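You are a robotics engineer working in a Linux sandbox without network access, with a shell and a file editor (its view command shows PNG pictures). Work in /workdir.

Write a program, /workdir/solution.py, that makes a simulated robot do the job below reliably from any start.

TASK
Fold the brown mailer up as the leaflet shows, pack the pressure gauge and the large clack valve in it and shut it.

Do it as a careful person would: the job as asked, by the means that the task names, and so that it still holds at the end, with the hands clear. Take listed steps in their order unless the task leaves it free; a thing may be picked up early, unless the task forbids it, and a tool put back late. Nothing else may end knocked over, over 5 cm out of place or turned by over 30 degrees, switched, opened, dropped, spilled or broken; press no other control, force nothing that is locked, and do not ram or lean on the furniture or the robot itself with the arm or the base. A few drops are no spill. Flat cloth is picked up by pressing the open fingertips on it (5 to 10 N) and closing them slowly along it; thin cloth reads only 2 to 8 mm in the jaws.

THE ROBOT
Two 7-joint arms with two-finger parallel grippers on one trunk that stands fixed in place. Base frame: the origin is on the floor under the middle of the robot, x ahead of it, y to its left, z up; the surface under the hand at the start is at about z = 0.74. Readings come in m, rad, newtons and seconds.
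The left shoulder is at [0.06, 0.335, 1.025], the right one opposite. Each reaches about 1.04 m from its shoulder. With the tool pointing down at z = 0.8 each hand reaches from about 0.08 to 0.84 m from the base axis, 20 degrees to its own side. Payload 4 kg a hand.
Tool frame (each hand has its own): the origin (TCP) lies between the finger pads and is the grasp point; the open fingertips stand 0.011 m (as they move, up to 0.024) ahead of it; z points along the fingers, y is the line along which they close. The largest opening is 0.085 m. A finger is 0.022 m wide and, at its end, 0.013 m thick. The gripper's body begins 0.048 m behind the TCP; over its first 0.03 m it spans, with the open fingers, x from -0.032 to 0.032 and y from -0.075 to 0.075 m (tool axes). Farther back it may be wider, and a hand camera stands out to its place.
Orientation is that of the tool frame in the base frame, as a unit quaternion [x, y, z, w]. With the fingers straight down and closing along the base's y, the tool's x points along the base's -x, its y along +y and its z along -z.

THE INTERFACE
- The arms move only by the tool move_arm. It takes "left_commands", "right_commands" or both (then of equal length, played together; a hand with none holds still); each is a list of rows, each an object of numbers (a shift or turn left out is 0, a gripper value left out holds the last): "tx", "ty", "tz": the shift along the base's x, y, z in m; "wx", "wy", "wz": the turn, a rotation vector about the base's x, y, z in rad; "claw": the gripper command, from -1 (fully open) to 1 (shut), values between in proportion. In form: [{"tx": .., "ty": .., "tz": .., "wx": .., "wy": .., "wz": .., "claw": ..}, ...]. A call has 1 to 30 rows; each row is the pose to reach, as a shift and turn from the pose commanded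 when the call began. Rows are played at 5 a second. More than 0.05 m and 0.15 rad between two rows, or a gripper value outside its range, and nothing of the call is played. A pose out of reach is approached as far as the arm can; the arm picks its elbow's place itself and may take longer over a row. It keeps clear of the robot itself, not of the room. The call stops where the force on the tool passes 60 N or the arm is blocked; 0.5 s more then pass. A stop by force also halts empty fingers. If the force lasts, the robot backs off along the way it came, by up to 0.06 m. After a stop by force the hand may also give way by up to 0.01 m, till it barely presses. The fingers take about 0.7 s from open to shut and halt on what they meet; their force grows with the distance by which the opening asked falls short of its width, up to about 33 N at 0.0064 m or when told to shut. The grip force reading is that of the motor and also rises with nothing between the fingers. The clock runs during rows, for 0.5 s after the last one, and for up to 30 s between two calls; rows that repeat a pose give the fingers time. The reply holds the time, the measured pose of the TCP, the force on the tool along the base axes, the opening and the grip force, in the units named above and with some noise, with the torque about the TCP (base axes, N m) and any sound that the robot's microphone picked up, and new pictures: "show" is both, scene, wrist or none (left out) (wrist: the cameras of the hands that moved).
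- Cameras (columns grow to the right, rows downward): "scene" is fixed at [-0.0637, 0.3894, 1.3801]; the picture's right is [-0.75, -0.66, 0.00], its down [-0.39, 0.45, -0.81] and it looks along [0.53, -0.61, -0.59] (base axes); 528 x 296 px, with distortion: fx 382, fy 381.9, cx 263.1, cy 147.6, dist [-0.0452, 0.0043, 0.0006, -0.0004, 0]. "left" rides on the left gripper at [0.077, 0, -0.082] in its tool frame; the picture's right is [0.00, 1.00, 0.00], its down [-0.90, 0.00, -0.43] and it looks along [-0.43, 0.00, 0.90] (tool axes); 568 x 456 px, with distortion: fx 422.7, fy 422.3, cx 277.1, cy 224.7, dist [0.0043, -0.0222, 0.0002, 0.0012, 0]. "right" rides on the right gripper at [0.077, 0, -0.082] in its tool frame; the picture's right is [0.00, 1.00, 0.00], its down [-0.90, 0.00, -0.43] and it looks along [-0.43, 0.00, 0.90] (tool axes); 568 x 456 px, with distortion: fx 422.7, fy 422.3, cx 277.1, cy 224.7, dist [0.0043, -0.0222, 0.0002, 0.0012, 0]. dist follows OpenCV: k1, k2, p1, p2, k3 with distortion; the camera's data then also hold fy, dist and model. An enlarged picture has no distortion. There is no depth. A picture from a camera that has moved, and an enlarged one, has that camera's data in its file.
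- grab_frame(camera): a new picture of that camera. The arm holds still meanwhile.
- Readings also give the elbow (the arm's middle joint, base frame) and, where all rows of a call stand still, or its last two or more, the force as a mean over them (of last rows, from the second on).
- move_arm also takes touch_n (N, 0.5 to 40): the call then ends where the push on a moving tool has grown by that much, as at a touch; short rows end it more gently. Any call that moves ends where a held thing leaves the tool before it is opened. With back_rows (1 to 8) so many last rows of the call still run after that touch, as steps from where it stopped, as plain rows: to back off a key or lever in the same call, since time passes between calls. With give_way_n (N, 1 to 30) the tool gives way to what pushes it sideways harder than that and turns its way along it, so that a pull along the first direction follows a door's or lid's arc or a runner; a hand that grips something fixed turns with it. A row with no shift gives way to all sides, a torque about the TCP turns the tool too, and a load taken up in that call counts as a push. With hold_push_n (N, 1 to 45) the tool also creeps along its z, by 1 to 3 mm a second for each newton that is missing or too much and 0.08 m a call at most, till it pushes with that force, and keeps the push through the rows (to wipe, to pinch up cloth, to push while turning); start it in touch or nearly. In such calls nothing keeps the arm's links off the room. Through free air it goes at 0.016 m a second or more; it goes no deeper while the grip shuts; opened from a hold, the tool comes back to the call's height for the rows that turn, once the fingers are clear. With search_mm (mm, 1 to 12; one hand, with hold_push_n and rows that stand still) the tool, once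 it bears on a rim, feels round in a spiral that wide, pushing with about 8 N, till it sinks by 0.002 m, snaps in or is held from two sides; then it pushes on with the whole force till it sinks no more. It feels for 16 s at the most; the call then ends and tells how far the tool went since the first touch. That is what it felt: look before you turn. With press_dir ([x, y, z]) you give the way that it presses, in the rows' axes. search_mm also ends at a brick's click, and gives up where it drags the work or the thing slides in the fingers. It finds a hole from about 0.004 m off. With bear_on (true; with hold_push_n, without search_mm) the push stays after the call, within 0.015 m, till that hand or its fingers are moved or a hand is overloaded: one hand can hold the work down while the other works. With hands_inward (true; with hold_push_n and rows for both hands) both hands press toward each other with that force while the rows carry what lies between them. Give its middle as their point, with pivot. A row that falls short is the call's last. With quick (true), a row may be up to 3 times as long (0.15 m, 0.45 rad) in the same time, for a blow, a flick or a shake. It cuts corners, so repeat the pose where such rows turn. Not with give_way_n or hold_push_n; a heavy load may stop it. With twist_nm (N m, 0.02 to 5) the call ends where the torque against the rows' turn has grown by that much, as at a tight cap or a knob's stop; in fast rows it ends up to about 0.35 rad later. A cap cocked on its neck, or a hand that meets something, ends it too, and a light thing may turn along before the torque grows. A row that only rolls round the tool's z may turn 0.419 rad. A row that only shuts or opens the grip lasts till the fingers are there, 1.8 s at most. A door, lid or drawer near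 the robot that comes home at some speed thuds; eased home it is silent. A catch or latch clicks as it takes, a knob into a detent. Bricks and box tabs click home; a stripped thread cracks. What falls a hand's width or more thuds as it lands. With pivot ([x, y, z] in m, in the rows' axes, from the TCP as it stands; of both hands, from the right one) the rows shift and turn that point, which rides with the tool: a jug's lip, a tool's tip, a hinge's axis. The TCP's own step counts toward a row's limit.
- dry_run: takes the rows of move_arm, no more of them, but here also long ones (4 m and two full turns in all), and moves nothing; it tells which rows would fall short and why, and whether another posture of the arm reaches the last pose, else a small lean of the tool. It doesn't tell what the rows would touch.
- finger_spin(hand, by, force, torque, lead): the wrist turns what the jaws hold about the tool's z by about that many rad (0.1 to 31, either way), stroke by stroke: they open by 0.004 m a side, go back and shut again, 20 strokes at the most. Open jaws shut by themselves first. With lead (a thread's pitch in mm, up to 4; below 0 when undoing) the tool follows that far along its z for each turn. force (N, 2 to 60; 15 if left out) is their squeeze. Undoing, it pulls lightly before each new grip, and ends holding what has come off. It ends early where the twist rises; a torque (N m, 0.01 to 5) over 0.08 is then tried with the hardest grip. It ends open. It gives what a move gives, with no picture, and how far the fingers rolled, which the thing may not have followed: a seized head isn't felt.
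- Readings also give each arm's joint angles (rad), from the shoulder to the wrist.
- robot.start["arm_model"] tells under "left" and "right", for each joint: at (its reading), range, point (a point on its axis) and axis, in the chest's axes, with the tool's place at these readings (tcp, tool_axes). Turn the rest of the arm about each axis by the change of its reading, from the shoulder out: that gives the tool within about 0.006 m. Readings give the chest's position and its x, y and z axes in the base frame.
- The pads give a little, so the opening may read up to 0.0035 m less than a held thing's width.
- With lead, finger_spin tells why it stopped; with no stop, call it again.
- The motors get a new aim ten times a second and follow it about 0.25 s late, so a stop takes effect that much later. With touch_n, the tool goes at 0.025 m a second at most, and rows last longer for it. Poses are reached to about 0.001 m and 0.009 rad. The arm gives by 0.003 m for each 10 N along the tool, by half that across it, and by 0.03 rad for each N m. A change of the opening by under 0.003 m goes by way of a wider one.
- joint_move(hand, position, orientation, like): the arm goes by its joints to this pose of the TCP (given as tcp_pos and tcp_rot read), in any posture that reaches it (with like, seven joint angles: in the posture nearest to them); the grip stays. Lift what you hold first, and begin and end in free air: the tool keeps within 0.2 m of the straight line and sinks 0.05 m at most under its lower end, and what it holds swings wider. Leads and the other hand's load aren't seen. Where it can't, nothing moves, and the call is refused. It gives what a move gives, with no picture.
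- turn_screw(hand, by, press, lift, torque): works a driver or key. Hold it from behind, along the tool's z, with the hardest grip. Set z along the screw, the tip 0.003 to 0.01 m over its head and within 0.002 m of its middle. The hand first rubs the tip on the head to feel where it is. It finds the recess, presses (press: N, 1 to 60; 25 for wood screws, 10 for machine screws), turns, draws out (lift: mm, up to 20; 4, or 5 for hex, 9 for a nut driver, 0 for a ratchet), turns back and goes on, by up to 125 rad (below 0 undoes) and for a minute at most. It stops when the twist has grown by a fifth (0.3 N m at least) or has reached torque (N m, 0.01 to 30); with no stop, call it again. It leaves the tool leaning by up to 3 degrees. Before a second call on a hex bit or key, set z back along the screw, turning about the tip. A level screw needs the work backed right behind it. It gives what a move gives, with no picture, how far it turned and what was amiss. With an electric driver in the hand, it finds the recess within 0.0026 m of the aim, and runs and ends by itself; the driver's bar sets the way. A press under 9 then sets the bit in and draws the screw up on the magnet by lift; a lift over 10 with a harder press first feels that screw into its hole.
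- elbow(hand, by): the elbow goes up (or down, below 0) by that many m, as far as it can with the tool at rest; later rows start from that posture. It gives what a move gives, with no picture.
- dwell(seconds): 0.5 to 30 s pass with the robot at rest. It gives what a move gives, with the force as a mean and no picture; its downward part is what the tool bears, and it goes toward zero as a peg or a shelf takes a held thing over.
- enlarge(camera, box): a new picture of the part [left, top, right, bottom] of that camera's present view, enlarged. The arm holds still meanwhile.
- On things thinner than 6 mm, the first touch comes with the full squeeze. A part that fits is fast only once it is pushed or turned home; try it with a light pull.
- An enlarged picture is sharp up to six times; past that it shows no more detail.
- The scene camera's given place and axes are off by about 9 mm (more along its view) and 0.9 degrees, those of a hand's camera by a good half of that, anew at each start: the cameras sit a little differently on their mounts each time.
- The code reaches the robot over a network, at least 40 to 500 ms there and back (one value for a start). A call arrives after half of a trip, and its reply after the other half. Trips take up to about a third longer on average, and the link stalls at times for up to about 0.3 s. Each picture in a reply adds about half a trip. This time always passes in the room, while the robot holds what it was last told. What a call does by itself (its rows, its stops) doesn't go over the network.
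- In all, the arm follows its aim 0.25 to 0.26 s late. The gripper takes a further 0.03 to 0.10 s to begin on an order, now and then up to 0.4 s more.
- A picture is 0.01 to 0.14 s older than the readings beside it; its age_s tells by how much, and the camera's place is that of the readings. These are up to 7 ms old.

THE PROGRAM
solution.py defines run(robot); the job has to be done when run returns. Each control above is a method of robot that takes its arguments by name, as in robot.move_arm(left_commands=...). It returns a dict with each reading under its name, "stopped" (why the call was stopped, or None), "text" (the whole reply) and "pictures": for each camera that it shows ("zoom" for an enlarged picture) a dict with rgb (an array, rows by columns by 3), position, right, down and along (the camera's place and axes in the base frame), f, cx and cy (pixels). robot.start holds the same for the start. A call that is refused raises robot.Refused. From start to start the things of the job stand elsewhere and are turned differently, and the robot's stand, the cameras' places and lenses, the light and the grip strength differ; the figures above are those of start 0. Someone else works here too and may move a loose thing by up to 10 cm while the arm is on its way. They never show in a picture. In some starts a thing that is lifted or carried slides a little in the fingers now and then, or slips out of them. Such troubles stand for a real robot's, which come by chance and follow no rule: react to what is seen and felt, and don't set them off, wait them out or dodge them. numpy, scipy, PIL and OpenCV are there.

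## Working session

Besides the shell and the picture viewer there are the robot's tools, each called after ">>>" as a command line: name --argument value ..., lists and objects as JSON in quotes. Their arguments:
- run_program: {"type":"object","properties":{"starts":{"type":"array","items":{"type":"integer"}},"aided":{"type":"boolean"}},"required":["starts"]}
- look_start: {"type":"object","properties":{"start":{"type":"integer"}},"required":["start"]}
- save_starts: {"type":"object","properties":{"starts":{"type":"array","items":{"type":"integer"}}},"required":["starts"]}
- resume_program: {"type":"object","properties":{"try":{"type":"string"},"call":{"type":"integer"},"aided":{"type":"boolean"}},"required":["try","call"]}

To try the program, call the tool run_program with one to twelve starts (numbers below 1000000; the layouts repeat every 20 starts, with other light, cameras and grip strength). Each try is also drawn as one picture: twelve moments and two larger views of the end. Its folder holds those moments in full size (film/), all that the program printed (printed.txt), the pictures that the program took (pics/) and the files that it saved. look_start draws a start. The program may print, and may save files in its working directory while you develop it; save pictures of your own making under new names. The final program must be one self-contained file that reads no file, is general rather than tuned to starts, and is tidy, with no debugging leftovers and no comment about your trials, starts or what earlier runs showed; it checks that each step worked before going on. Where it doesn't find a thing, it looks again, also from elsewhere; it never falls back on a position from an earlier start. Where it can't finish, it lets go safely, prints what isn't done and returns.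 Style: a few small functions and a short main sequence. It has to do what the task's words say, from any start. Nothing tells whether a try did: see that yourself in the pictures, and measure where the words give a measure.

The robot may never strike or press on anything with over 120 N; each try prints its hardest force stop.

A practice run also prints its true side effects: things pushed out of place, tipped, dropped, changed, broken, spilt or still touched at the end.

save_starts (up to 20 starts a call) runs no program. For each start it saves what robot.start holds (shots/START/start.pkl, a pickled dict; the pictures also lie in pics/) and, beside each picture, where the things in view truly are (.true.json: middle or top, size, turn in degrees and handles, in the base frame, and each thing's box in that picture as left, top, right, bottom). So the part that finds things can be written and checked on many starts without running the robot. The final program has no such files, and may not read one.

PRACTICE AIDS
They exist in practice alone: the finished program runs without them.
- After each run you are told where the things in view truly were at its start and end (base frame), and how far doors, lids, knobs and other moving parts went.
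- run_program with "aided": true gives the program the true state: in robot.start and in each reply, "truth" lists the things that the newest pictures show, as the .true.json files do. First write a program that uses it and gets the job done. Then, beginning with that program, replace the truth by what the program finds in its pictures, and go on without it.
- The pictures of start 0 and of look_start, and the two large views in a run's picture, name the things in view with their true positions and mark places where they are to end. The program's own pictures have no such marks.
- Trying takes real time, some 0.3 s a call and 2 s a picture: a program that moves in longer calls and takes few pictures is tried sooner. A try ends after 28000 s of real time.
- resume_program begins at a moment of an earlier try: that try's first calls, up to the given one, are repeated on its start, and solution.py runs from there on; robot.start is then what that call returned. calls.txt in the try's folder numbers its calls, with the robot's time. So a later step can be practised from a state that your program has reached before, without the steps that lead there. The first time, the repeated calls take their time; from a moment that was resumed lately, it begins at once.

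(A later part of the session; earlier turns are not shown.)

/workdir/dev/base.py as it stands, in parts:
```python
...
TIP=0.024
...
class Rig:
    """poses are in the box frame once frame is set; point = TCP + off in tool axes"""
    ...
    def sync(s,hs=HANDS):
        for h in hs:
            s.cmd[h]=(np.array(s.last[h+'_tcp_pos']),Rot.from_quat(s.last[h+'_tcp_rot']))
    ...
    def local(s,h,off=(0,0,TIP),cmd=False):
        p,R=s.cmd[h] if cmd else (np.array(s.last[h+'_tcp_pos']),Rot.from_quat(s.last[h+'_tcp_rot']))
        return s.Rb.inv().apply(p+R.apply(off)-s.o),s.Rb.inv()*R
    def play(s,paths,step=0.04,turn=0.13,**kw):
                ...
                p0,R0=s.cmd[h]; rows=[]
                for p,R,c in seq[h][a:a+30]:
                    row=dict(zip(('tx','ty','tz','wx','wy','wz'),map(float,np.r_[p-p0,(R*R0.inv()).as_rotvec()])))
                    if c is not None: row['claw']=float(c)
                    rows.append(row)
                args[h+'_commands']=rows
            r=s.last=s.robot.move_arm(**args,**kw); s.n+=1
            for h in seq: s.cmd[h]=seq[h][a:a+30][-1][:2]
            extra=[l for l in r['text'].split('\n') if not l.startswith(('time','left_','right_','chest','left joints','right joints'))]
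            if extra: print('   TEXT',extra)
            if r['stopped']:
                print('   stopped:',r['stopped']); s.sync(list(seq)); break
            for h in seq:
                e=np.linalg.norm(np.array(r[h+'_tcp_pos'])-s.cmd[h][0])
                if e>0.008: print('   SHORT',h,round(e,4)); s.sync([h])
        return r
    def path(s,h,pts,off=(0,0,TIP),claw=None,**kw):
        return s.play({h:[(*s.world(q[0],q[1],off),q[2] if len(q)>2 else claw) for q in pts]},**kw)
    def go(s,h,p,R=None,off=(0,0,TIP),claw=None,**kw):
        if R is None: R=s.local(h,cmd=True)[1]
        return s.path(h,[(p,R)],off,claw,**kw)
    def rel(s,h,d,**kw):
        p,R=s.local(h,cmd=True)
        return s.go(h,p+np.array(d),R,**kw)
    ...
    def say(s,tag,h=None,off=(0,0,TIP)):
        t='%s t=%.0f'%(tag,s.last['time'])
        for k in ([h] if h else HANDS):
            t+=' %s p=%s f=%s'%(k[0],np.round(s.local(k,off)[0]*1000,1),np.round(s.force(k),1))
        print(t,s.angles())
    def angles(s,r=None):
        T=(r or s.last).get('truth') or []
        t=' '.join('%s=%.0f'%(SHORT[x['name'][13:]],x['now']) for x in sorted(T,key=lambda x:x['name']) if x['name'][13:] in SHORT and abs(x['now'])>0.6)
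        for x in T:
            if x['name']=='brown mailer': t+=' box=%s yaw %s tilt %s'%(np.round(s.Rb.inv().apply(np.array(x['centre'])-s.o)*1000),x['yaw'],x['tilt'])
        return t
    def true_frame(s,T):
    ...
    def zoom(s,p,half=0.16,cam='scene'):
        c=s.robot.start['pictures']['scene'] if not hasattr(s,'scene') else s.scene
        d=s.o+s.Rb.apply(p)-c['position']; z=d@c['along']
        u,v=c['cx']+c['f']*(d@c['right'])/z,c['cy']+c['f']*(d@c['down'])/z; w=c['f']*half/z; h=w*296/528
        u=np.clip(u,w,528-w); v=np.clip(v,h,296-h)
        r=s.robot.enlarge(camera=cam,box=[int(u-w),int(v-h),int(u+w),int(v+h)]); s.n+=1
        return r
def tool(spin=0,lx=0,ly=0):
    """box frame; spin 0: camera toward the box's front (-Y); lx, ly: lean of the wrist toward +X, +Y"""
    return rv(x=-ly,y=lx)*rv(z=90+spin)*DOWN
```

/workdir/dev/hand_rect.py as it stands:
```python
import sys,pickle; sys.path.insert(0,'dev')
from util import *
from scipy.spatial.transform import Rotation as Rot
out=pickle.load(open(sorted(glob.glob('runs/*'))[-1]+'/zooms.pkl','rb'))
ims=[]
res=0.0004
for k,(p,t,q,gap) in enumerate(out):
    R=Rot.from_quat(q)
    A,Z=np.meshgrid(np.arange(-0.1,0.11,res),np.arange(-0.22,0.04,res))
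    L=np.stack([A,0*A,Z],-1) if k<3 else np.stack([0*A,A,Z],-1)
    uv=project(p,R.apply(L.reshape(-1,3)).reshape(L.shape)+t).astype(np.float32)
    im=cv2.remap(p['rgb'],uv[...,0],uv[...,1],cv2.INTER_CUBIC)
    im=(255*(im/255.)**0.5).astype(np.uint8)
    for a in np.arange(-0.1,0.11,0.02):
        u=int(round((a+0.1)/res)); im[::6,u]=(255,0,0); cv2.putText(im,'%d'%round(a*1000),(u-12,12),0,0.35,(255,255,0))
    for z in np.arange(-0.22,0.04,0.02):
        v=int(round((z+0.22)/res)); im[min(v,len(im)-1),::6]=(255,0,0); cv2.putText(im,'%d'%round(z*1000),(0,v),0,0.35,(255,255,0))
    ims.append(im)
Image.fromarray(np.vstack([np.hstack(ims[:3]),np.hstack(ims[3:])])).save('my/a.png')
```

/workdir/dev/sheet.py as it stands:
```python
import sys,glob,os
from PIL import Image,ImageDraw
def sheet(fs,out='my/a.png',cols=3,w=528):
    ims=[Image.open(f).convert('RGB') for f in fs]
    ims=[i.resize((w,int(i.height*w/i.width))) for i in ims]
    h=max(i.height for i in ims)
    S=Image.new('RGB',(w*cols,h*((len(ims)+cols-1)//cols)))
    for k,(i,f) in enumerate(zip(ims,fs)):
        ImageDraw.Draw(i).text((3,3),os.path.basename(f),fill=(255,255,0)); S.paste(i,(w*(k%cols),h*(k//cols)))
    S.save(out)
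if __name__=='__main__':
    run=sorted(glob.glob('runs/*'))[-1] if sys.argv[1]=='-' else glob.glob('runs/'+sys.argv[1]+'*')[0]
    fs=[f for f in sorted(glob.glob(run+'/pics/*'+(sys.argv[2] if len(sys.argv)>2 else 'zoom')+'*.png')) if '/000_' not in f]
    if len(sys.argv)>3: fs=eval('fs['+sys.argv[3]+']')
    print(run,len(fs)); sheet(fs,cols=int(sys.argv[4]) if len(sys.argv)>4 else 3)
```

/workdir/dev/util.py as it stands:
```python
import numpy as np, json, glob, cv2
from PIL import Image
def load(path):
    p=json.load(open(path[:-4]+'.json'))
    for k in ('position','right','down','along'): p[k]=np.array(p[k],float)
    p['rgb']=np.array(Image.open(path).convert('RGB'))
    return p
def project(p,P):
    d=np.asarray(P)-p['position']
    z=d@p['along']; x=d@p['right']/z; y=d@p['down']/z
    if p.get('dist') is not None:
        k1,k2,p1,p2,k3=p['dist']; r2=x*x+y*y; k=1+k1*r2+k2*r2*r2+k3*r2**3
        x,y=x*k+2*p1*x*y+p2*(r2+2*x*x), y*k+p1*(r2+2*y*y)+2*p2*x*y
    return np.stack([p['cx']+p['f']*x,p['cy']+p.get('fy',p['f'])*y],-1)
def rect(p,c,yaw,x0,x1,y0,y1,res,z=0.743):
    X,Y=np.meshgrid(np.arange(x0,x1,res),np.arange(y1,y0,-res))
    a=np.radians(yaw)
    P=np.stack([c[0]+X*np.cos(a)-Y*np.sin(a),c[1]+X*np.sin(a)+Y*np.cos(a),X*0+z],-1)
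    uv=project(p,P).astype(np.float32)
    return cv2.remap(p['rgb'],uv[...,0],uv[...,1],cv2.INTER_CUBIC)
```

>>> run_program --starts '[10]' --aided true

```text
start 10: the program ran to its end; ended at 25 s after 17 calls; force stops 0; side effects: none; picture: runs/006_start10/film.png
truly, at the start (base frame, m): brown mailer middle [0.492, -0.15, 0.741], turned -96.0 degrees; pressure gauge middle [0.338, 0.173, 0.748], turned 37.0 degrees; brown mailer inside top [0.496, -0.151, 0.743], turned -96.0 degrees; large clack valve middle [0.559, 0.204, 0.749], turned -147.0 degrees; brown mailer back wall middle [0.574, -0.158, 0.741], turned to -0.0 degrees (shut 90.0, open 0.0); whistle bowl middle [0.577, 0.395, 0.799], turned -90.0 degrees; brown mailer right outer wall middle [0.481, -0.264, 0.741], turned to -0.0 degrees (shut 90.0, open 0.0); brown mailer right back ear middle [0.562, -0.26, 0.741], turned to 0.0 degrees (shut 90.0, open 0.0); whistle disc middle [0.509, 0.393, 0.758], turned -90.0 degrees; brown mailer front wall middle [0.411, -0.142, 0.741], turned to 0.0 degrees (shut 90.0, open 0.0); brown mailer right wall top middle [0.478, -0.298, 0.741], turned to -0.0 degrees (shut 90.0, open 0.0); brown mailer right front ear middle [0.402, -0.244, 0.741], turned to -0.0 degrees (shut 90.0, open 0.0); brown mailer right inner wall middle [0.474, -0.33, 0.741], turned to -0.0 degrees (shut 90.0, open 0.0); brown mailer left inner wall middle [0.51, 0.03, 0.741], turned to -0.0 degrees (shut 90.0, open 0.0); brown mailer lid middle [0.654, -0.166, 0.741], turned to -0.0 degrees (shut 90.0, open 0.0); brown mailer right lid wing middle [0.645, -0.26, 0.741], turned to 0.0 degrees (shut 90.0, open 0.0)
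truly, at the end (base frame, m): brown mailer middle [0.492, -0.15, 0.741], turned -96.0 degrees; pressure gauge middle [0.338, 0.173, 0.748], turned 37.0 degrees; brown mailer inside top [0.496, -0.151, 0.743], turned -96.0 degrees; large clack valve middle [0.559, 0.204, 0.749], turned -147.0 degrees; brown mailer left inner wall middle [0.51, 0.03, 0.741], turned to -0.0 degrees (shut 90.0, open 0.0); brown mailer left wall top middle [0.507, -0.003, 0.741], turned to -0.0 degrees (shut 90.0, open 0.0); brown mailer left outer wall middle [0.503, -0.037, 0.741], turned to -0.0 degrees (shut 90.0, open 0.0); brown mailer left back ear middle [0.582, -0.056, 0.741], turned to 0.0 degrees (shut 90.0, open 0.0); brown mailer left front ear middle [0.422, -0.041, 0.741], turned to -0.0 degrees (shut 90.0, open 0.0); brown mailer left lid wing middle [0.663, -0.073, 0.741], turned to 0.0 degrees (shut 90.0, open 0.0); brown mailer back wall middle [0.574, -0.158, 0.741], turned to -0.0 degrees (shut 90.0, open 0.0); brown mailer front wall middle [0.411, -0.142, 0.741], turned to 0.0 degrees (shut 90.0, open 0.0); brown mailer lid middle [0.654, -0.166, 0.741], turned to -0.0 degrees (shut 90.0, open 0.0); brown mailer tuck flap middle [0.73, -0.174, 0.741], turned to -0.0 degrees (shut 90.0, open 0.0); brown mailer right back ear middle [0.562, -0.26, 0.741], turned to 0.0 degrees (shut 90.0, open 0.0); brown mailer right outer wall middle [0.481, -0.264, 0.741], turned to -0.0 degrees (shut 90.0, open 0.0)
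truly, parts that move: brown mailer back wall turns from 90 (shut) to 0 (open) degrees: -0 at the start, -0 to -0 on the way, -0 at the end; brown mailer right outer wall turns from 90 (shut) to 0 (open) degrees: -0 at the start, -0 to -0 on the way, -0 at the end; brown mailer right back ear turns from 90 (shut) to 0 (open) degrees: 0 at the start, 0 to 0 on the way, 0 at the end; brown mailer front wall turns from 90 (shut) to 0 (open) degrees: 0 at the start, 0 to 0 on the way, 0 at the end; brown mailer right wall top turns from 90 (shut) to 0 (open) degrees: -0 at the start, -0 to -0 on the way, -0 at the end; brown mailer right front ear turns from 90 (shut) to 0 (open) degrees: -0 at the start, -0 to -0 on the way, -0 at the end; brown mailer right inner wall turns from 90 (shut) to 0 (open) degrees: -0 at the start, -0 to -0 on the way, -0 at the end; brown mailer left inner wall turns from 90 (shut) to 0 (open) degrees: -0 at the start, -0 to -0 on the way, -0 at the end
   TEXT ['the right upper arm leant on something, up to 41 N', 'hardest press of base, trunk or arm so far: 39 N', 'stops so far: 1', 'stopped in row 13 (right hand): the arm was blocked (upper arm on something outside); the commanded pose is now the measured one']
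   stopped: stopped in row 13 (right hand): the arm was blocked (upper arm on something outside); the commanded pose is now the measured one
   TEXT ['hardest press of base, trunk or arm so far: 39 N', 'stops so far: 1']
   TEXT ['the right upper arm leant on something, up to 50 N', 'hardest press of base, trunk or arm so far: 49 N', 'stops so far: 2', 'stopped in row 3 (right hand): the arm was blocked (upper arm on something outside); the commanded pose is now the measured one']
   stopped: stopped in row 3 (right hand): the arm was blocked (upper arm on something outside); the commanded pose is now the measured one
0.0851
   TEXT ['the right upper arm leant on something, up to 54 N', 'hardest press of base, trunk or arm so far: 50 N', 'stops so far: 3', 'stopped in row 3 (right hand): the arm was blocked (upper arm on something outside); the commanded pose is now the measured one']
   stopped: stopped in row 3 (right hand): the arm was blocked (upper arm on something outside); the commanded pose is now the measured one
0.0213
   TEXT ['the right upper arm leant on something, up to 60 N', 'hardest press of base, trunk or arm so far: 59 N', 'stops so far: 4', 'stopped in row 3 (right hand): the arm was blocked (upper arm on something outside); the commanded pose is now the measured one']
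   stopped: stopped in row 3 (right hand): the arm was blocked (upper arm on something outside); the commanded pose is now the measured one
0.0
   TEXT ['hardest press of base, trunk or arm so far: 59 N', 'stops so far: 4']
   TEXT ['hardest press of base, trunk or arm so far: 59 N', 'stops so far: 4']
   TEXT ['hardest press of base, trunk or arm so far: 59 N', 'stops so far: 4']
0.0849
   TEXT ['hardest press of base, trunk or arm so far: 59 N', 'stops so far: 4']
0.0211
   TEXT ['hardest press of base, trunk or arm so far: 59 N', 'stops so far: 4']
0.0
```

```bash
cd /workdir; python3 dev/hand_rect.py
```

```text
(no output)
```

View /workdir/my/a.png

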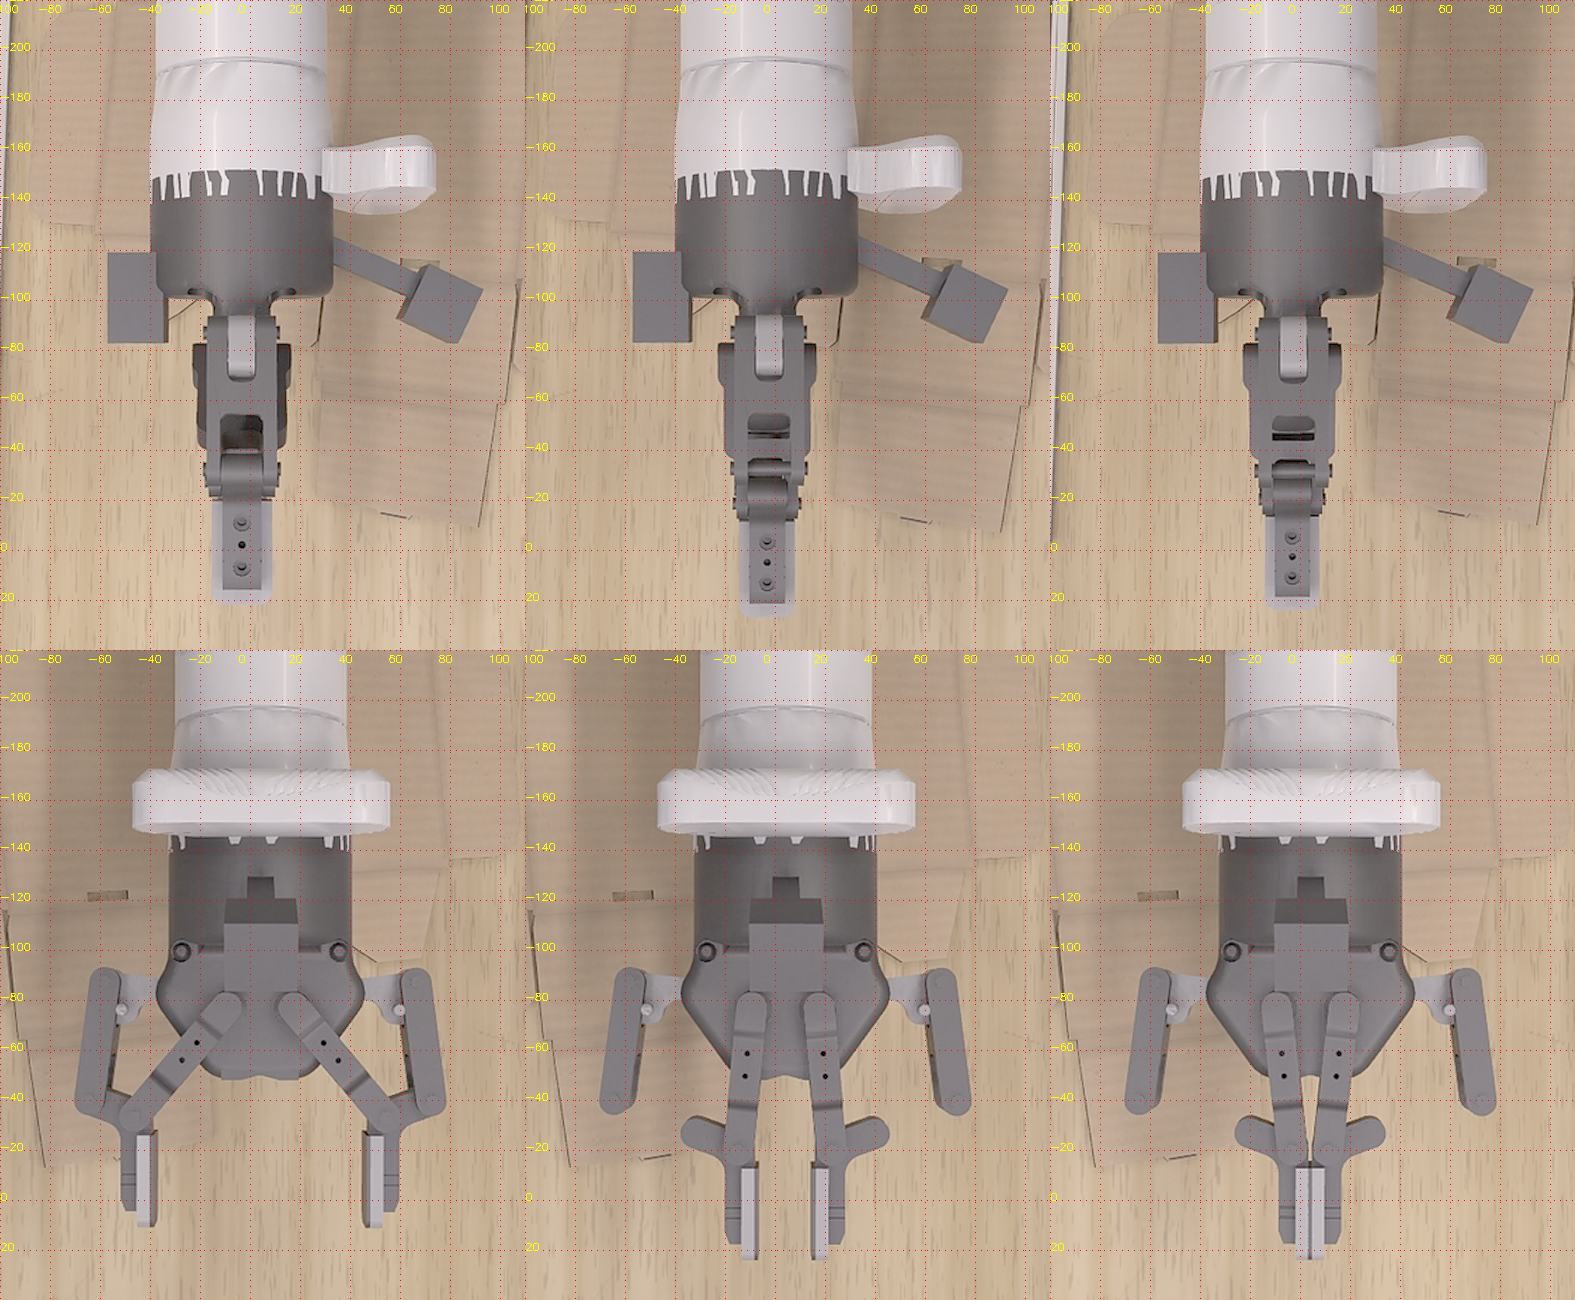

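```bash
cd /workdir
python3 - <<'EOF'
s=open('dev/base.py').read()
s=s.replace("""'right joints'))]""","""'right joints','stopped in','hardest press','stops so far'))]""")
s=s.replace("print('   stopped:',r['stopped']);","print('   stopped:',r['stopped'][11:75]);")
open('dev/base.py','w').write(s)
EOF
cat > dev/e2.py <<'EOF'
def run(robot):
    g=Rig(robot); g.true_frame(robot.start['truth'])
    RL=tool(90,-25,0); RR=tool(0)
    g.go('left',[-0.06,0.02,0.2],RL,claw=1); g.go('left',[-0.06,0.02,0.025])
    g.rel('left',[0,0,-0.03],touch_n=5); g.say('touch','left')
    g.rel('left',[0,0,-0.005]); g.say('press','left')
    g.go('right',[0.05,-0.128,0.1],RR,claw=1); g.go('right',[0.05,-0.128,0.015])
    g.go('right',[0.05,-0.128,0.0007])
    g.rel('right',[0,0.015,0],touch_n=3,step=0.002); g.say('edge')
    p0=g.local('right',cmd=True)[0]+[0,0.001,0]
    g.go('right',p0); g.say('push')
    L=0.058
    for a in (5,10,15,20,30,40,50):
        a=np.radians(a)
        g.go('right',p0+[0,L*(1-np.cos(a)),L*np.sin(a)],step=0.004)
        g.say('lift %.0f'%np.degrees(a),'right')
    g.zoom([0,-0.08,0.02],0.16)
    g.rel('right',[0,-0.04,0]); g.say('released','right'); r=g.zoom([0,-0.08,0.02],0.16); print('released',g.angles(r))
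    g.last=robot.dwell(seconds=10); g.say('10s')
EOF
cat dev/base.py dev/e2.py > solution.py
```

```text
(no output)
```

>>> run_program --starts '[10]' --aided true

```text
start 10: the program ran to its end; ended at 36 s after 20 calls; force stops 0; side effects: mailer is still touched; picture: runs/007_start10/film.png
truly, at the start (base frame, m): brown mailer middle [0.492, -0.15, 0.741], turned -96.0 degrees; pressure gauge middle [0.338, 0.173, 0.748], turned 37.0 degrees; brown mailer inside top [0.496, -0.151, 0.743], turned -96.0 degrees; large clack valve middle [0.559, 0.204, 0.749], turned -147.0 degrees; brown mailer back wall middle [0.574, -0.158, 0.741], turned to -0.0 degrees (shut 90.0, open 0.0); whistle bowl middle [0.577, 0.395, 0.799], turned -90.0 degrees; brown mailer right outer wall middle [0.481, -0.264, 0.741], turned to -0.0 degrees (shut 90.0, open 0.0); brown mailer right back ear middle [0.562, -0.26, 0.741], turned to 0.0 degrees (shut 90.0, open 0.0); whistle disc middle [0.509, 0.393, 0.758], turned -90.0 degrees; brown mailer front wall middle [0.411, -0.142, 0.741], turned to 0.0 degrees (shut 90.0, open 0.0); brown mailer right wall top middle [0.478, -0.298, 0.741], turned to -0.0 degrees (shut 90.0, open 0.0); brown mailer right front ear middle [0.402, -0.244, 0.741], turned to -0.0 degrees (shut 90.0, open 0.0); brown mailer right inner wall middle [0.474, -0.33, 0.741], turned to -0.0 degrees (shut 90.0, open 0.0); brown mailer left inner wall middle [0.51, 0.03, 0.741], turned to -0.0 degrees (shut 90.0, open 0.0); brown mailer lid middle [0.654, -0.166, 0.741], turned to -0.0 degrees (shut 90.0, open 0.0); brown mailer right lid wing middle [0.645, -0.26, 0.741], turned to 0.0 degrees (shut 90.0, open 0.0)
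truly, at the end (base frame, m): brown mailer middle [0.494, -0.151, 0.741], turned -95.0 degrees; brown mailer inside top [0.498, -0.152, 0.743], turned -95.0 degrees; large clack valve middle [0.559, 0.204, 0.749], turned -147.0 degrees; brown mailer left outer wall middle [0.504, -0.038, 0.742], turned to 0.0 degrees (shut 90.0, open 0.0); brown mailer left back ear middle [0.583, -0.056, 0.742], turned to 0.0 degrees (shut 90.0, open 0.0); brown mailer left wall top middle [0.507, -0.004, 0.742], turned to -0.0 degrees (shut 90.0, open 0.0); brown mailer back wall middle [0.576, -0.158, 0.741], turned to 0.0 degrees (shut 90.0, open 0.0); brown mailer front wall middle [0.413, -0.144, 0.741], turned to 0.0 degrees (shut 90.0, open 0.0); brown mailer right front ear middle [0.405, -0.247, 0.742], turned to 0.0 degrees (shut 90.0, open 0.0); brown mailer left front ear middle [0.422, -0.042, 0.742], turned to 0.0 degrees (shut 90.0, open 0.0); brown mailer left inner wall middle [0.509, 0.029, 0.742], turned to -0.0 degrees (shut 90.0, open 0.0); brown mailer left lid wing middle [0.664, -0.071, 0.742], turned to 0.0 degrees (shut 90.0, open 0.0); brown mailer lid middle [0.656, -0.165, 0.741], turned to -0.0 degrees (shut 90.0, open 0.0); brown mailer right outer wall middle [0.484, -0.265, 0.742], turned to 0.0 degrees (shut 90.0, open 0.0); brown mailer right back ear middle [0.566, -0.26, 0.742], turned to 0.0 degrees (shut 90.0, open 0.0); brown mailer right wall top middle [0.481, -0.299, 0.742], turned to -0.0 degrees (shut 90.0, open 0.0)
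truly, parts that move: brown mailer back wall turns from 90 (shut) to 0 (open) degrees: -0 at the start, -0 to -0 on the way, 0 at the end; brown mailer right outer wall turns from 90 (shut) to 0 (open) degrees: -0 at the start, -0 to -0 on the way, 0 at the end; brown mailer right back ear turns from 90 (shut) to 0 (open) degrees: 0 at the start, 0 to 0 on the way, 0 at the end; brown mailer front wall turns from 90 (shut) to 0 (open) degrees: 0 at the start, 0 to 0 on the way, 0 at the end; brown mailer right wall top turns from 90 (shut) to 0 (open) degrees: -0 at the start, -0 to -0 on the way, -0 at the end; brown mailer right front ear turns from 90 (shut) to 0 (open) degrees: -0 at the start, -0 to -0 on the way, 0 at the end; brown mailer right inner wall turns from 90 (shut) to 0 (open) degrees: -0 at the start, -0 to -0 on the way, -0 at the end; brown mailer left inner wall turns from 90 (shut) to 0 (open) degrees: -0 at the start, -0 to -0 on the way, -0 at the end
true frame (0.4921993396746248-0.15015950559330143j) -95.64057765259457 15 0.0010960014050211701
   stopped: row 1 (left hand): the force on the tool changed by as much as w
touch t=6 l p=[-60.1  20.8   7.5] f=[0.1 0.5 1.1]  box=[ 1. -0.  1.] yaw -96.0 tilt 0
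press t=7 l p=[-59.9  21.    7.2] f=[-1.5 -1.7  8.2]  box=[ 1. -0.  1.] yaw -96.0 tilt 0
   stopped: row 5 (right hand): the force on the tool changed by as much as 
edge t=14 l p=[-60.   21.3   7.5] f=[-0.1  0.6  1.7] r p=[  50.2 -122.2    0.7] f=[0.4 0.  0.2]  box=[1. 2. 1.] yaw -95.0 tilt 0
push t=15 l p=[-60.   21.3   7.5] f=[-0.2 -0.6  0.1] r p=[  50.3 -122.3    0.8] f=[ 0.4  0.2 -0.1]  box=[1. 2. 1.] yaw -95.0 tilt 0
lift 5 t=16 r p=[  50.4 -122.1    5.7] f=[-0.1  0.6  0.1]  box=[1. 2. 1.] yaw -95.0 tilt 0
lift 10 t=18 r p=[  49.8 -120.6   10.1] f=[ 0.5  0.  -0.6]  box=[1. 2. 1.] yaw -95.0 tilt 0
lift 15 t=19 r p=[  49.9 -119.6   15.4] f=[ 0.6 -0.6  0.1]  box=[1. 2. 1.] yaw -95.0 tilt 0
lift 20 t=20 r p=[  50.1 -118.5   20.6] f=[ 0.4 -0.8  0.4]  box=[1. 2. 1.] yaw -95.0 tilt 0
lift 30 t=21 r p=[  50.  -114.    29.7] f=[-0.6  0.2  0. ]  box=[1. 2. 1.] yaw -95.0 tilt 0
lift 40 t=22 r p=[  50.2 -108.3   38.5] f=[ 0.4  1.  -0.1]  box=[1. 2. 1.] yaw -95.0 tilt 0
lift 50 t=24 r p=[  49.9 -101.4   44.8] f=[ 0.6 -0.   0.3]  box=[1. 2. 1.] yaw -95.0 tilt 0
released t=25 r p=[  50.1 -141.2   45.2] f=[ 0.4 -0.5  0.3]  box=[1. 2. 1.] yaw -95.0 tilt 0
released  box=[1. 2. 1.] yaw -95.0 tilt 0
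10s t=36 l p=[-59.9  21.3   7.5] f=[ 0.2 -0.1  0.6] r p=[  50.2 -141.2   45.2] f=[-0.5 -0.6 -0.7]  box=[1. 2. 1.] yaw -95.0 tilt 0
```

```bash
cd /workdir; cat >> dev/base.py <<'EOF'
def bear(g,h,n=25,rows=6):
    r=g.last=g.robot.move_arm(**{h+'_commands':[{'tx':0.0}]*rows},hold_push_n=n,bear_on=True,press_dir=[0,0,-1])
    print('   bear',[l for l in r['text'].split('\n') if not l.startswith(('time','left_','right_','chest','left joints','right joints'))])
    g.sync([h])
EOF
cat > dev/e2.py <<'EOF'
def run(robot):
    g=Rig(robot); g.true_frame(robot.start['truth'])
    RL=tool(90,-25,0); RR=tool(0)
    g.go('left',[-0.04,-0.02,0.2],RL,claw=1); g.go('left',[-0.04,-0.02,0.025]);g.go('left',[-0.04,-0.02,0.009])
    bear(g,'left'); g.say('press','left')
    g.go('right',[0.05,-0.128,0.1],RR,claw=1); g.go('right',[0.05,-0.128,0.015])
    g.go('right',[0.05,-0.128,0.0007]); g.say('down')
    g.rel('right',[0,0.015,0],touch_n=3,step=0.002); g.say('edge')
    p0=g.local('right',cmd=True)[0]+[0,0.002,0]
    g.go('right',p0); g.say('push')
    L=0.058
    for a in (5,10,15,20,30,40,50):
        a=np.radians(a)
        g.go('right',p0+[0,L*(1-np.cos(a)),L*np.sin(a)],step=0.004)
        g.say('lift %.0f'%np.degrees(a),'right')
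    g.zoom([0,-0.08,0.02],0.16)
    g.rel('right',[0,-0.04,0]); g.say('released','right'); r=g.zoom([0,-0.08,0.02],0.16); print('released',g.angles(r))
    g.last=robot.dwell(seconds=10); g.say('10s')
EOF
cat dev/base.py dev/e2.py > solution.py
```

```text
(no output)
```

>>> run_program --starts '[10]' --aided true

```text
start 10: the program ran to its end; ended at 36 s after 20 calls; force stops 0; side effects: mailer is still touched; picture: runs/008_start10/film.png
truly, at the start (base frame, m): brown mailer middle [0.492, -0.15, 0.741], turned -96.0 degrees; pressure gauge middle [0.338, 0.173, 0.748], turned 37.0 degrees; brown mailer inside top [0.496, -0.151, 0.743], turned -96.0 degrees; large clack valve middle [0.559, 0.204, 0.749], turned -147.0 degrees; brown mailer back wall middle [0.574, -0.158, 0.741], turned to -0.0 degrees (shut 90.0, open 0.0); whistle bowl middle [0.577, 0.395, 0.799], turned -90.0 degrees; brown mailer right outer wall middle [0.481, -0.264, 0.741], turned to -0.0 degrees (shut 90.0, open 0.0); brown mailer right back ear middle [0.562, -0.26, 0.741], turned to 0.0 degrees (shut 90.0, open 0.0); whistle disc middle [0.509, 0.393, 0.758], turned -90.0 degrees; brown mailer front wall middle [0.411, -0.142, 0.741], turned to 0.0 degrees (shut 90.0, open 0.0); brown mailer right wall top middle [0.478, -0.298, 0.741], turned to -0.0 degrees (shut 90.0, open 0.0); brown mailer right front ear middle [0.402, -0.244, 0.741], turned to -0.0 degrees (shut 90.0, open 0.0); brown mailer right inner wall middle [0.474, -0.33, 0.741], turned to -0.0 degrees (shut 90.0, open 0.0); brown mailer left inner wall middle [0.51, 0.03, 0.741], turned to -0.0 degrees (shut 90.0, open 0.0); brown mailer lid middle [0.654, -0.166, 0.741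], turned to -0.0 degrees (shut 90.0, open 0.0); brown mailer right lid wing middle [0.645, -0.26, 0.741], turned to 0.0 degrees (shut 90.0, open 0.0)
truly, at the end (base frame, m): brown mailer middle [0.494, -0.152, 0.741], turned -95.0 degrees; brown mailer inside top [0.498, -0.152, 0.743], turned -95.0 degrees; large clack valve middle [0.559, 0.204, 0.749], turned -147.0 degrees; brown mailer left outer wall middle [0.504, -0.038, 0.742], turned to 0.1 degrees (shut 90.0, open 0.0); brown mailer front wall middle [0.413, -0.145, 0.742], turned to 0.8 degrees (shut 90.0, open 0.0); brown mailer left front ear middle [0.423, -0.043, 0.742], turned to 0.0 degrees (shut 90.0, open 0.0); brown mailer left wall top middle [0.507, -0.005, 0.742], turned to -0.0 degrees (shut 90.0, open 0.0); brown mailer right front ear middle [0.405, -0.247, 0.742], turned to 0.0 degrees (shut 90.0, open 0.0); brown mailer left back ear middle [0.584, -0.057, 0.742], turned to 0.0 degrees (shut 90.0, open 0.0); brown mailer back wall middle [0.576, -0.159, 0.742], turned to 0.0 degrees (shut 90.0, open 0.0); brown mailer left inner wall middle [0.51, 0.028, 0.742], turned to -0.0 degrees (shut 90.0, open 0.0); brown mailer right outer wall middle [0.484, -0.265, 0.742], turned to 0.0 degrees (shut 90.0, open 0.0); brown mailer right back ear middle [0.566, -0.261, 0.742], turned to -0.0 degrees (shut 90.0, open 0.0); brown mailer right wall top middle [0.481, -0.299, 0.742], turned to -0.0 degrees (shut 90.0, open 0.0); brown mailer left lid wing middle [0.665, -0.072, 0.741], turned to 0.0 degrees (shut 90.0, open 0.0); brown mailer lid middle [0.656, -0.166, 0.742], turned to -0.0 degrees (shut 90.0, open 0.0)
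truly, parts that move: brown mailer back wall turns from 90 (shut) to 0 (open) degrees: -0 at the start, -0 to -0 on the way, 0 at the end; brown mailer right outer wall turns from 90 (shut) to 0 (open) degrees: -0 at the start, -0 to -0 on the way, 0 at the end; brown mailer right back ear turns from 90 (shut) to 0 (open) degrees: 0 at the start, 0 to 0 on the way, -0 at the end; brown mailer front wall turns from 90 (shut) to 0 (open) degrees: 0 at the start, 0 to 3.7 on the way, 0.8 at the end; brown mailer right wall top turns from 90 (shut) to 0 (open) degrees: -0 at the start, -0 to -0 on the way, -0 at the end; brown mailer right front ear turns from 90 (shut) to 0 (open) degrees: -0 at the start, -0 to -0 on the way, 0 at the end; brown mailer right inner wall turns from 90 (shut) to 0 (open) degrees: -0 at the start, -0 to -0 on the way, -0 at the end; brown mailer left inner wall turns from 90 (shut) to 0 (open) degrees: -0 at the start, -0 to -0 on the way, -0 at the end
true frame (0.4921993396746248-0.15015950559330143j) -95.64057765259457 15 0.0010960014050211701
   bear []
press t=8 l p=[-39.4 -19.    7. ] f=[-5.8 -5.7 25.4]  box=[ 1. -0.  1.] yaw -96.0 tilt 0
down t=12 l p=[-39.2 -18.8   7. ] f=[-6.3 -5.8 23.9] r p=[  50.  -127.1    0.5] f=[0.6 0.8 0.1]  box=[1. 1. 1.] yaw -96.0 tilt 0
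   stopped: row 5 (right hand): the force on the tool changed by as much as 
edge t=14 l p=[-38.7 -18.4   6.9] f=[-5.2 -5.1 24.5] r p=[  49.9 -122.7    0.7] f=[ 0.3 -0.2  0.2]  box=[1. 1. 1.] yaw -95.0 tilt 0
push t=15 l p=[-38.8 -18.3   6.9] f=[-3.8 -5.3 24.3] r p=[  49.4 -121.9    0.1] f=[ 0.3 -2.2  0. ]  box=[1. 1. 1.] yaw -95.0 tilt 0
lift 5 t=16 r p=[  50.  -121.     5.7] f=[ 0.5 -2.6  0. ] F=4 box=[1. 2. 1.] yaw -95.0 tilt 0
lift 10 t=18 r p=[  50.1 -119.9   10.3] f=[-0.1 -0.5 -0.5] F=1 box=[1. 2. 1.] yaw -95.0 tilt 0
lift 15 t=19 r p=[  50.1 -118.9   15.2] f=[-0.4 -0.3  0.6] F=1 box=[1. 2. 1.] yaw -95.0 tilt 0
lift 20 t=20 r p=[  49.7 -117.3   20.6] f=[-0.   0.5 -0.7] F=1 box=[1. 2. 1.] yaw -95.0 tilt 0
lift 30 t=21 r p=[  49.5 -113.7   30.2] f=[ 0.2 -0.5 -0.1] F=1 box=[1. 2. 1.] yaw -95.0 tilt 0
lift 40 t=23 r p=[  50.4 -107.1   37.8] f=[-0.3 -0.6  0.2] F=1 box=[1. 2. 1.] yaw -95.0 tilt 0
lift 50 t=24 r p=[  49.6 -100.1   45. ] f=[ 0.2 -0.4 -0.4] F=1 box=[2. 2. 1.] yaw -95.0 tilt 0
released t=25 r p=[  50.6 -140.7   45.3] f=[-0.   0.3  0.5] F=1 box=[2. 2. 1.] yaw -95.0 tilt 0
released F=1 box=[2. 2. 1.] yaw -95.0 tilt 0
10s t=36 l p=[-38.  -17.4   6.8] f=[-3.1 -3.2 22.9] r p=[  50.5 -140.5   45.1] f=[ 0.3  0.1 -0.3] F=1 box=[2. 2. 1.] yaw -95.0 tilt 0
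```

```bash
cd /workdir; cat > dev/e2.py <<'EOF'
def run(robot):
    g=Rig(robot); g.true_frame(robot.start['truth'])
    RL=tool(90,-25,0); RR=tool(0)
    g.go('left',[-0.04,0.03,0.2],RL,claw=1); g.go('left',[-0.04,0.03,0.025]);g.go('left',[-0.04,0.03,0.008])
    bear(g,'left'); g.say('press','left')
    g.go('right',[0.05,-0.128,0.1],RR,claw=1); g.go('right',[0.05,-0.128,0.015])
    g.go('right',[0.05,-0.126,0.0005]); 
    L=0.060
    p0=g.local('right',cmd=True)[0]
    Y=list(g.Rb.apply([0,1,0]))
    g.path('right',[(p0,RR)]*4,hold_push_n=4,press_dir=Y); g.say('edge'); g.sync(['right'])
    for a0,a1 in ((0,15),(15,30),(30,45)):
        p0=g.local('right',cmd=True)[0]
        A=np.radians(np.linspace(a0,a1,7))
        g.path('right',[(p0+[0,L*(np.cos(A[0])-np.cos(a)),L*(np.sin(a)-np.sin(A[0]))],RR) for a in A[1:]],hold_push_n=3,press_dir=Y)
        g.sync(['right']); g.say('lift %.0f'%a1,'right')
    g.zoom([0,-0.08,0.02],0.16)
    g.rel('right',[0,-0.04,0]); g.say('released','right')
    g.last=robot.dwell(seconds=5); g.say('5s','right')
    g.go('right',[0.05,-0.135,0.02])
    R2=tool(0,0,-40)
    off=(-0.011,0,TIP)
    g.go('right',[0.05,-0.125,0.018],R2,off=off)
    def at(a,r=0.04):
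        a=np.radians(a); return [0.05,-0.0515-r*np.cos(a)-0.0015*np.sin(a),0.0015+r*np.sin(a)-0.0015*np.cos(a)]
    g.go('right',at(20),R2,off=off); g.say('under','right',off)
    prev=20
    for a1 in (60,90,110,130):
        g.path('right',[(at(a),R2) for a in np.arange(prev,a1+1,5)]+[(at(a1),R2)]*4,off=off); g.say('to %d'%a1,'right',off)
        prev=a1-50 if a1>60 else 20
        g.path('right',[(at(a),R2) for a in np.arange(a1,prev-1,-10)],off=off); g.say('  back','right',off)
        g.last=robot.dwell(seconds=5); g.say('  5s','right',off)
        g.zoom([0,-0.08,0.02],0.16)
    g.last=robot.dwell(seconds=30); g.say('  30s','right',off)
EOF
cat dev/base.py dev/e2.py > solution.py
```

```text
(no output)
```

>>> run_program --starts '[10]' --aided true

```text
start 10: the program ran to its end; ended at 94 s after 34 calls; force stops 0; side effects: mailer is still touched; picture: runs/009_start10/film.png
truly, at the start (base frame, m): brown mailer middle [0.492, -0.15, 0.741], turned -96.0 degrees; pressure gauge middle [0.338, 0.173, 0.748], turned 37.0 degrees; brown mailer inside top [0.496, -0.151, 0.743], turned -96.0 degrees; large clack valve middle [0.559, 0.204, 0.749], turned -147.0 degrees; brown mailer back wall middle [0.574, -0.158, 0.741], turned to -0.0 degrees (shut 90.0, open 0.0); whistle bowl middle [0.577, 0.395, 0.799], turned -90.0 degrees; brown mailer right outer wall middle [0.481, -0.264, 0.741], turned to -0.0 degrees (shut 90.0, open 0.0); brown mailer right back ear middle [0.562, -0.26, 0.741], turned to 0.0 degrees (shut 90.0, open 0.0); whistle disc middle [0.509, 0.393, 0.758], turned -90.0 degrees; brown mailer front wall middle [0.411, -0.142, 0.741], turned to 0.0 degrees (shut 90.0, open 0.0); brown mailer right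 wall top middle [0.478, -0.298, 0.741], turned to -0.0 degrees (shut 90.0, open 0.0); brown mailer right front ear middle [0.402, -0.244, 0.741], turned to -0.0 degrees (shut 90.0, open 0.0); brown mailer right inner wall middle [0.474, -0.33, 0.741], turned to -0.0 degrees (shut 90.0, open 0.0); brown mailer left inner wall middle [0.51, 0.03, 0.741], turned to -0.0 degrees (shut 90.0, open 0.0); brown mailer lid middle [0.654, -0.166, 0.741], turned to -0.0 degrees (shut 90.0, open 0.0); brown mailer right lid wing middle [0.645, -0.26, 0.741], turned to 0.0 degrees (shut 90.0, open 0.0)
truly, at the end (base frame, m): brown mailer middle [0.496, -0.154, 0.741], turned -95.0 degrees; pressure gauge middle [0.338, 0.173, 0.748], turned 37.0 degrees; brown mailer inside top [0.5, -0.154, 0.743], turned -95.0 degrees; large clack valve middle [0.559, 0.204, 0.749], turned -147.0 degrees; brown mailer front wall middle [0.414, -0.146, 0.742], turned to 0.9 degrees (shut 90.0, open 0.0); brown mailer right front ear middle [0.406, -0.248, 0.742], turned to 0.0 degrees (shut 90.0, open 0.0); brown mailer left outer wall middle [0.506, -0.04, 0.742], turned to 0.1 degrees (shut 90.0, open 0.0); brown mailer back wall middle [0.578, -0.161, 0.741], turned to 0.0 degrees (shut 90.0, open 0.0); brown mailer left back ear middle [0.585, -0.059, 0.742], turned to 0.1 degrees (shut 90.0, open 0.0); brown mailer left wall top middle [0.509, -0.006, 0.742], turned to -0.0 degrees (shut 90.0, open 0.0); brown mailer left front ear middle [0.425, -0.044, 0.742], turned to 0.0 degrees (shut 90.0, open 0.0); brown mailer right outer wall middle [0.485, -0.267, 0.742], turned to 0.1 degrees (shut 90.0, open 0.0); brown mailer left inner wall middle [0.512, 0.026, 0.742], turned to -0.0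 degrees (shut 90.0, open 0.0); brown mailer left lid wing middle [0.666, -0.074, 0.742], turned to 0.0 degrees (shut 90.0, open 0.0); brown mailer lid middle [0.658, -0.168, 0.742], turned to -0.0 degrees (shut 90.0, open 0.0); brown mailer right wall top middle [0.482, -0.301, 0.742], turned to -0.0 degrees (shut 90.0, open 0.0)
truly, parts that move: brown mailer back wall turns from 90 (shut) to 0 (open) degrees: -0 at the start, -0 to -0 on the way, 0 at the end; brown mailer right outer wall turns from 90 (shut) to 0 (open) degrees: -0 at the start, -0 to 0.1 on the way, 0.1 at the end; brown mailer right back ear turns from 90 (shut) to 0 (open) degrees: 0 at the start, 0 to 0 on the way, 0 at the end; brown mailer front wall turns from 90 (shut) to 0 (open) degrees: 0 at the start, 0 to 0.9 on the way, 0.9 at the end; brown mailer right wall top turns from 90 (shut) to 0 (open) degrees: -0 at the start, -0 to -0 on the way, -0 at the end; brown mailer right front ear turns from 90 (shut) to 0 (open) degrees: -0 at the start, -0 to -0 on the way, 0 at the end; brown mailer right inner wall turns from 90 (shut) to 0 (open) degrees: -0 at the start, -0 to -0 on the way, -0 at the end; brown mailer left inner wall turns from 90 (shut) to 0 (open) degrees: -0 at the start, -0 to -0 on the way, -0 at the end
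d)']
   SHORT right 0.0439
to 60 t=32 r p=[  49.7 -121.3   17.9] f=[ 0.3 -0.3  0.9] F=1 box=[3. 3. 1.] yaw -95.0 tilt 0
   TEXT ['right hand out of reach, approached as far as the arm can: row 1 (row 1: joint 4 at its end (1 is at the shoulder); short by 0.013 m and 0.122 rad)']
   SHORT right 0.0274
  back t=33 r p=[  49.  -119.7   18.2] f=[ 0.4  0.8 -0.9] F=1 box=[3. 3. 1.] yaw -95.0 tilt 0
  5s t=39 r p=[  48.8 -119.8   18.4] f=[ 0.6 -0.9  0.4] F=1 box=[3. 3. 1.] yaw -95.0 tilt 0
   TEXT ['right hand out of reach, approached as far as the arm can: row 1 (row 1: joint 4 at its end (1 is at the shoulder); short by 0.009 m and 0.122 rad)']
   SHORT right 0.0632
to 90 t=40 r p=[  48.8 -119.8   18.4] f=[-0.7 -0.2  0. ] F=1 box=[3. 3. 1.] yaw -95.0 tilt 0
   TEXT ['right hand out of reach, approached as far as the arm can: row 1 (row 1: joint 4 at its end (1 is at the shoulder); short by 0.018 m and 0.105 rad)']
   SHORT right 0.0286
  back t=41 r p=[  48.5 -117.    19. ] f=[-0.2 -0.1  0.4] F=1 box=[3. 3. 1.] yaw -95.0 tilt 0
  5s t=47 r p=[  48.5 -117.1   19. ] f=[0.1 0.6 0.2] F=1 box=[3. 3. 1.] yaw -95.0 tilt 0
   TEXT ['right hand out of reach, approached as far as the arm can: row 1 (row 1: joint 4 at its end (1 is at the shoulder); short by 0.009 m and 0.105 rad)']
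   SHORT right 0.0732
to 110 t=48 r p=[  48.7 -116.4   19.4] f=[-0.1 -0.5 -0.5] F=1 box=[3. 3. 1.] yaw -95.0 tilt 0
   TEXT ['right hand out of reach, approached as far as the arm can: row 1 (row 1: joint 4 at its end (1 is at the shoulder); short by 0.021 m and 0.105 rad)']
   SHORT right 0.0359
  back t=49 r p=[  48.4 -112.6   20.2] f=[0.4 0.  0.7] F=1 box=[3. 3. 1.] yaw -95.0 tilt 0
  5s t=55 r p=[  48.5 -112.6   20.1] f=[ 0.1  0.5 -0.8] F=1 box=[3. 3. 1.] yaw -95.0 tilt 0
   TEXT ['right hand out of reach, approached as far as the arm can: row 1 (row 1: joint 4 at its end (1 is at the shoulder); short by 0.011 m and 0.105 rad)']
   SHORT right 0.0797
to 130 t=56 r p=[  48.  -111.2   20.3] f=[-1.   0.   0.4] F=1 box=[3. 3. 1.] yaw -95.0 tilt 0
   TEXT ['right hand out of reach, approached as far as the arm can: row 2 (row 2: joint 4, 7 at its end (1 is at the shoulder); short by 0.026 m and 0.105 rad)']
   SHORT right 0.0216
  back t=58 r p=[ 49.6 -82.2  26.2] f=[-0.4  0.7  0.4] F=1 box=[3. 3. 1.] yaw -95.0 tilt 0
  5s t=64 r p=[ 49.5 -82.4  25.7] f=[ 0.8 -0.2  0. ] F=1 box=[3. 3. 1.] yaw -95.0 tilt 0
  30s t=94 r p=[ 49.5 -82.4  25.7] f=[-0.1 -0.1 -0.2] F=1 box=[3. 4. 1.] yaw -95.0 tilt 0
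```

```bash
cd /workdir; head -14 $(ls -d runs/* | tail -1)/printed.txt | cut -c1-260
```

```text
true frame (0.4921993396746248-0.15015950559330143j) -95.64057765259457 15 0.0010960014050211701
   bear []
press t=7 l p=[-39.5  30.9   6.8] f=[-7.3 -7.4 24.1]  box=[1. 1. 1.] yaw -96.0 tilt 0
edge t=14 l p=[-38.9  31.7   6.9] f=[-4.  -6.1 23.4] r p=[  50.  -121.3    0.6] f=[ 0.9 -3.3  0.9]  box=[2. 2. 1.] yaw -95.0 tilt 0
lift 15 t=16 r p=[  49.7 -114.7   16.4] f=[-0.5  0.3  0.4] F=1 box=[2. 3. 1.] yaw -95.0 tilt 0
lift 30 t=17 r p=[  49.4 -101.3   31.3] f=[-0.   0.4  0.6] F=1 box=[2. 3. 1.] yaw -95.0 tilt 0
lift 45 t=19 r p=[ 49.5 -84.7  43. ] f=[ 0.6  0.7 -1. ] F=1 box=[2. 3. 1.] yaw -95.0 tilt 0
released t=20 r p=[  50.4 -125.4   43.9] f=[ 0.1 -0.8  0.8] F=1 box=[2. 3. 1.] yaw -95.0 tilt 0
5s t=26 r p=[  50.3 -124.8   43.1] f=[-0.1  0.2  0. ] F=1 box=[3. 3. 1.] yaw -95.0 tilt 0
   TEXT ['right hand out of reach, approached as far as the arm can: row 4 (row 4: joint 4 at its end (1 is at the shoulder); short by 0.004 m and 0.14 rad)']
   SHORT right 0.0116
   TEXT ['right hand out of reach, approached as far as the arm can: row 1 (row 1: joint 4 at its end (1 is at the shoulder); short by 0.009 m and 0.122 rad)']
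   SHORT right 0.0295
under t=31 r p=[  49.3 -121.9   18.5] f=[-0.3  0.3 -0.6] F=1 box=[3. 3. 1.] yaw -95.0 tilt 0
```

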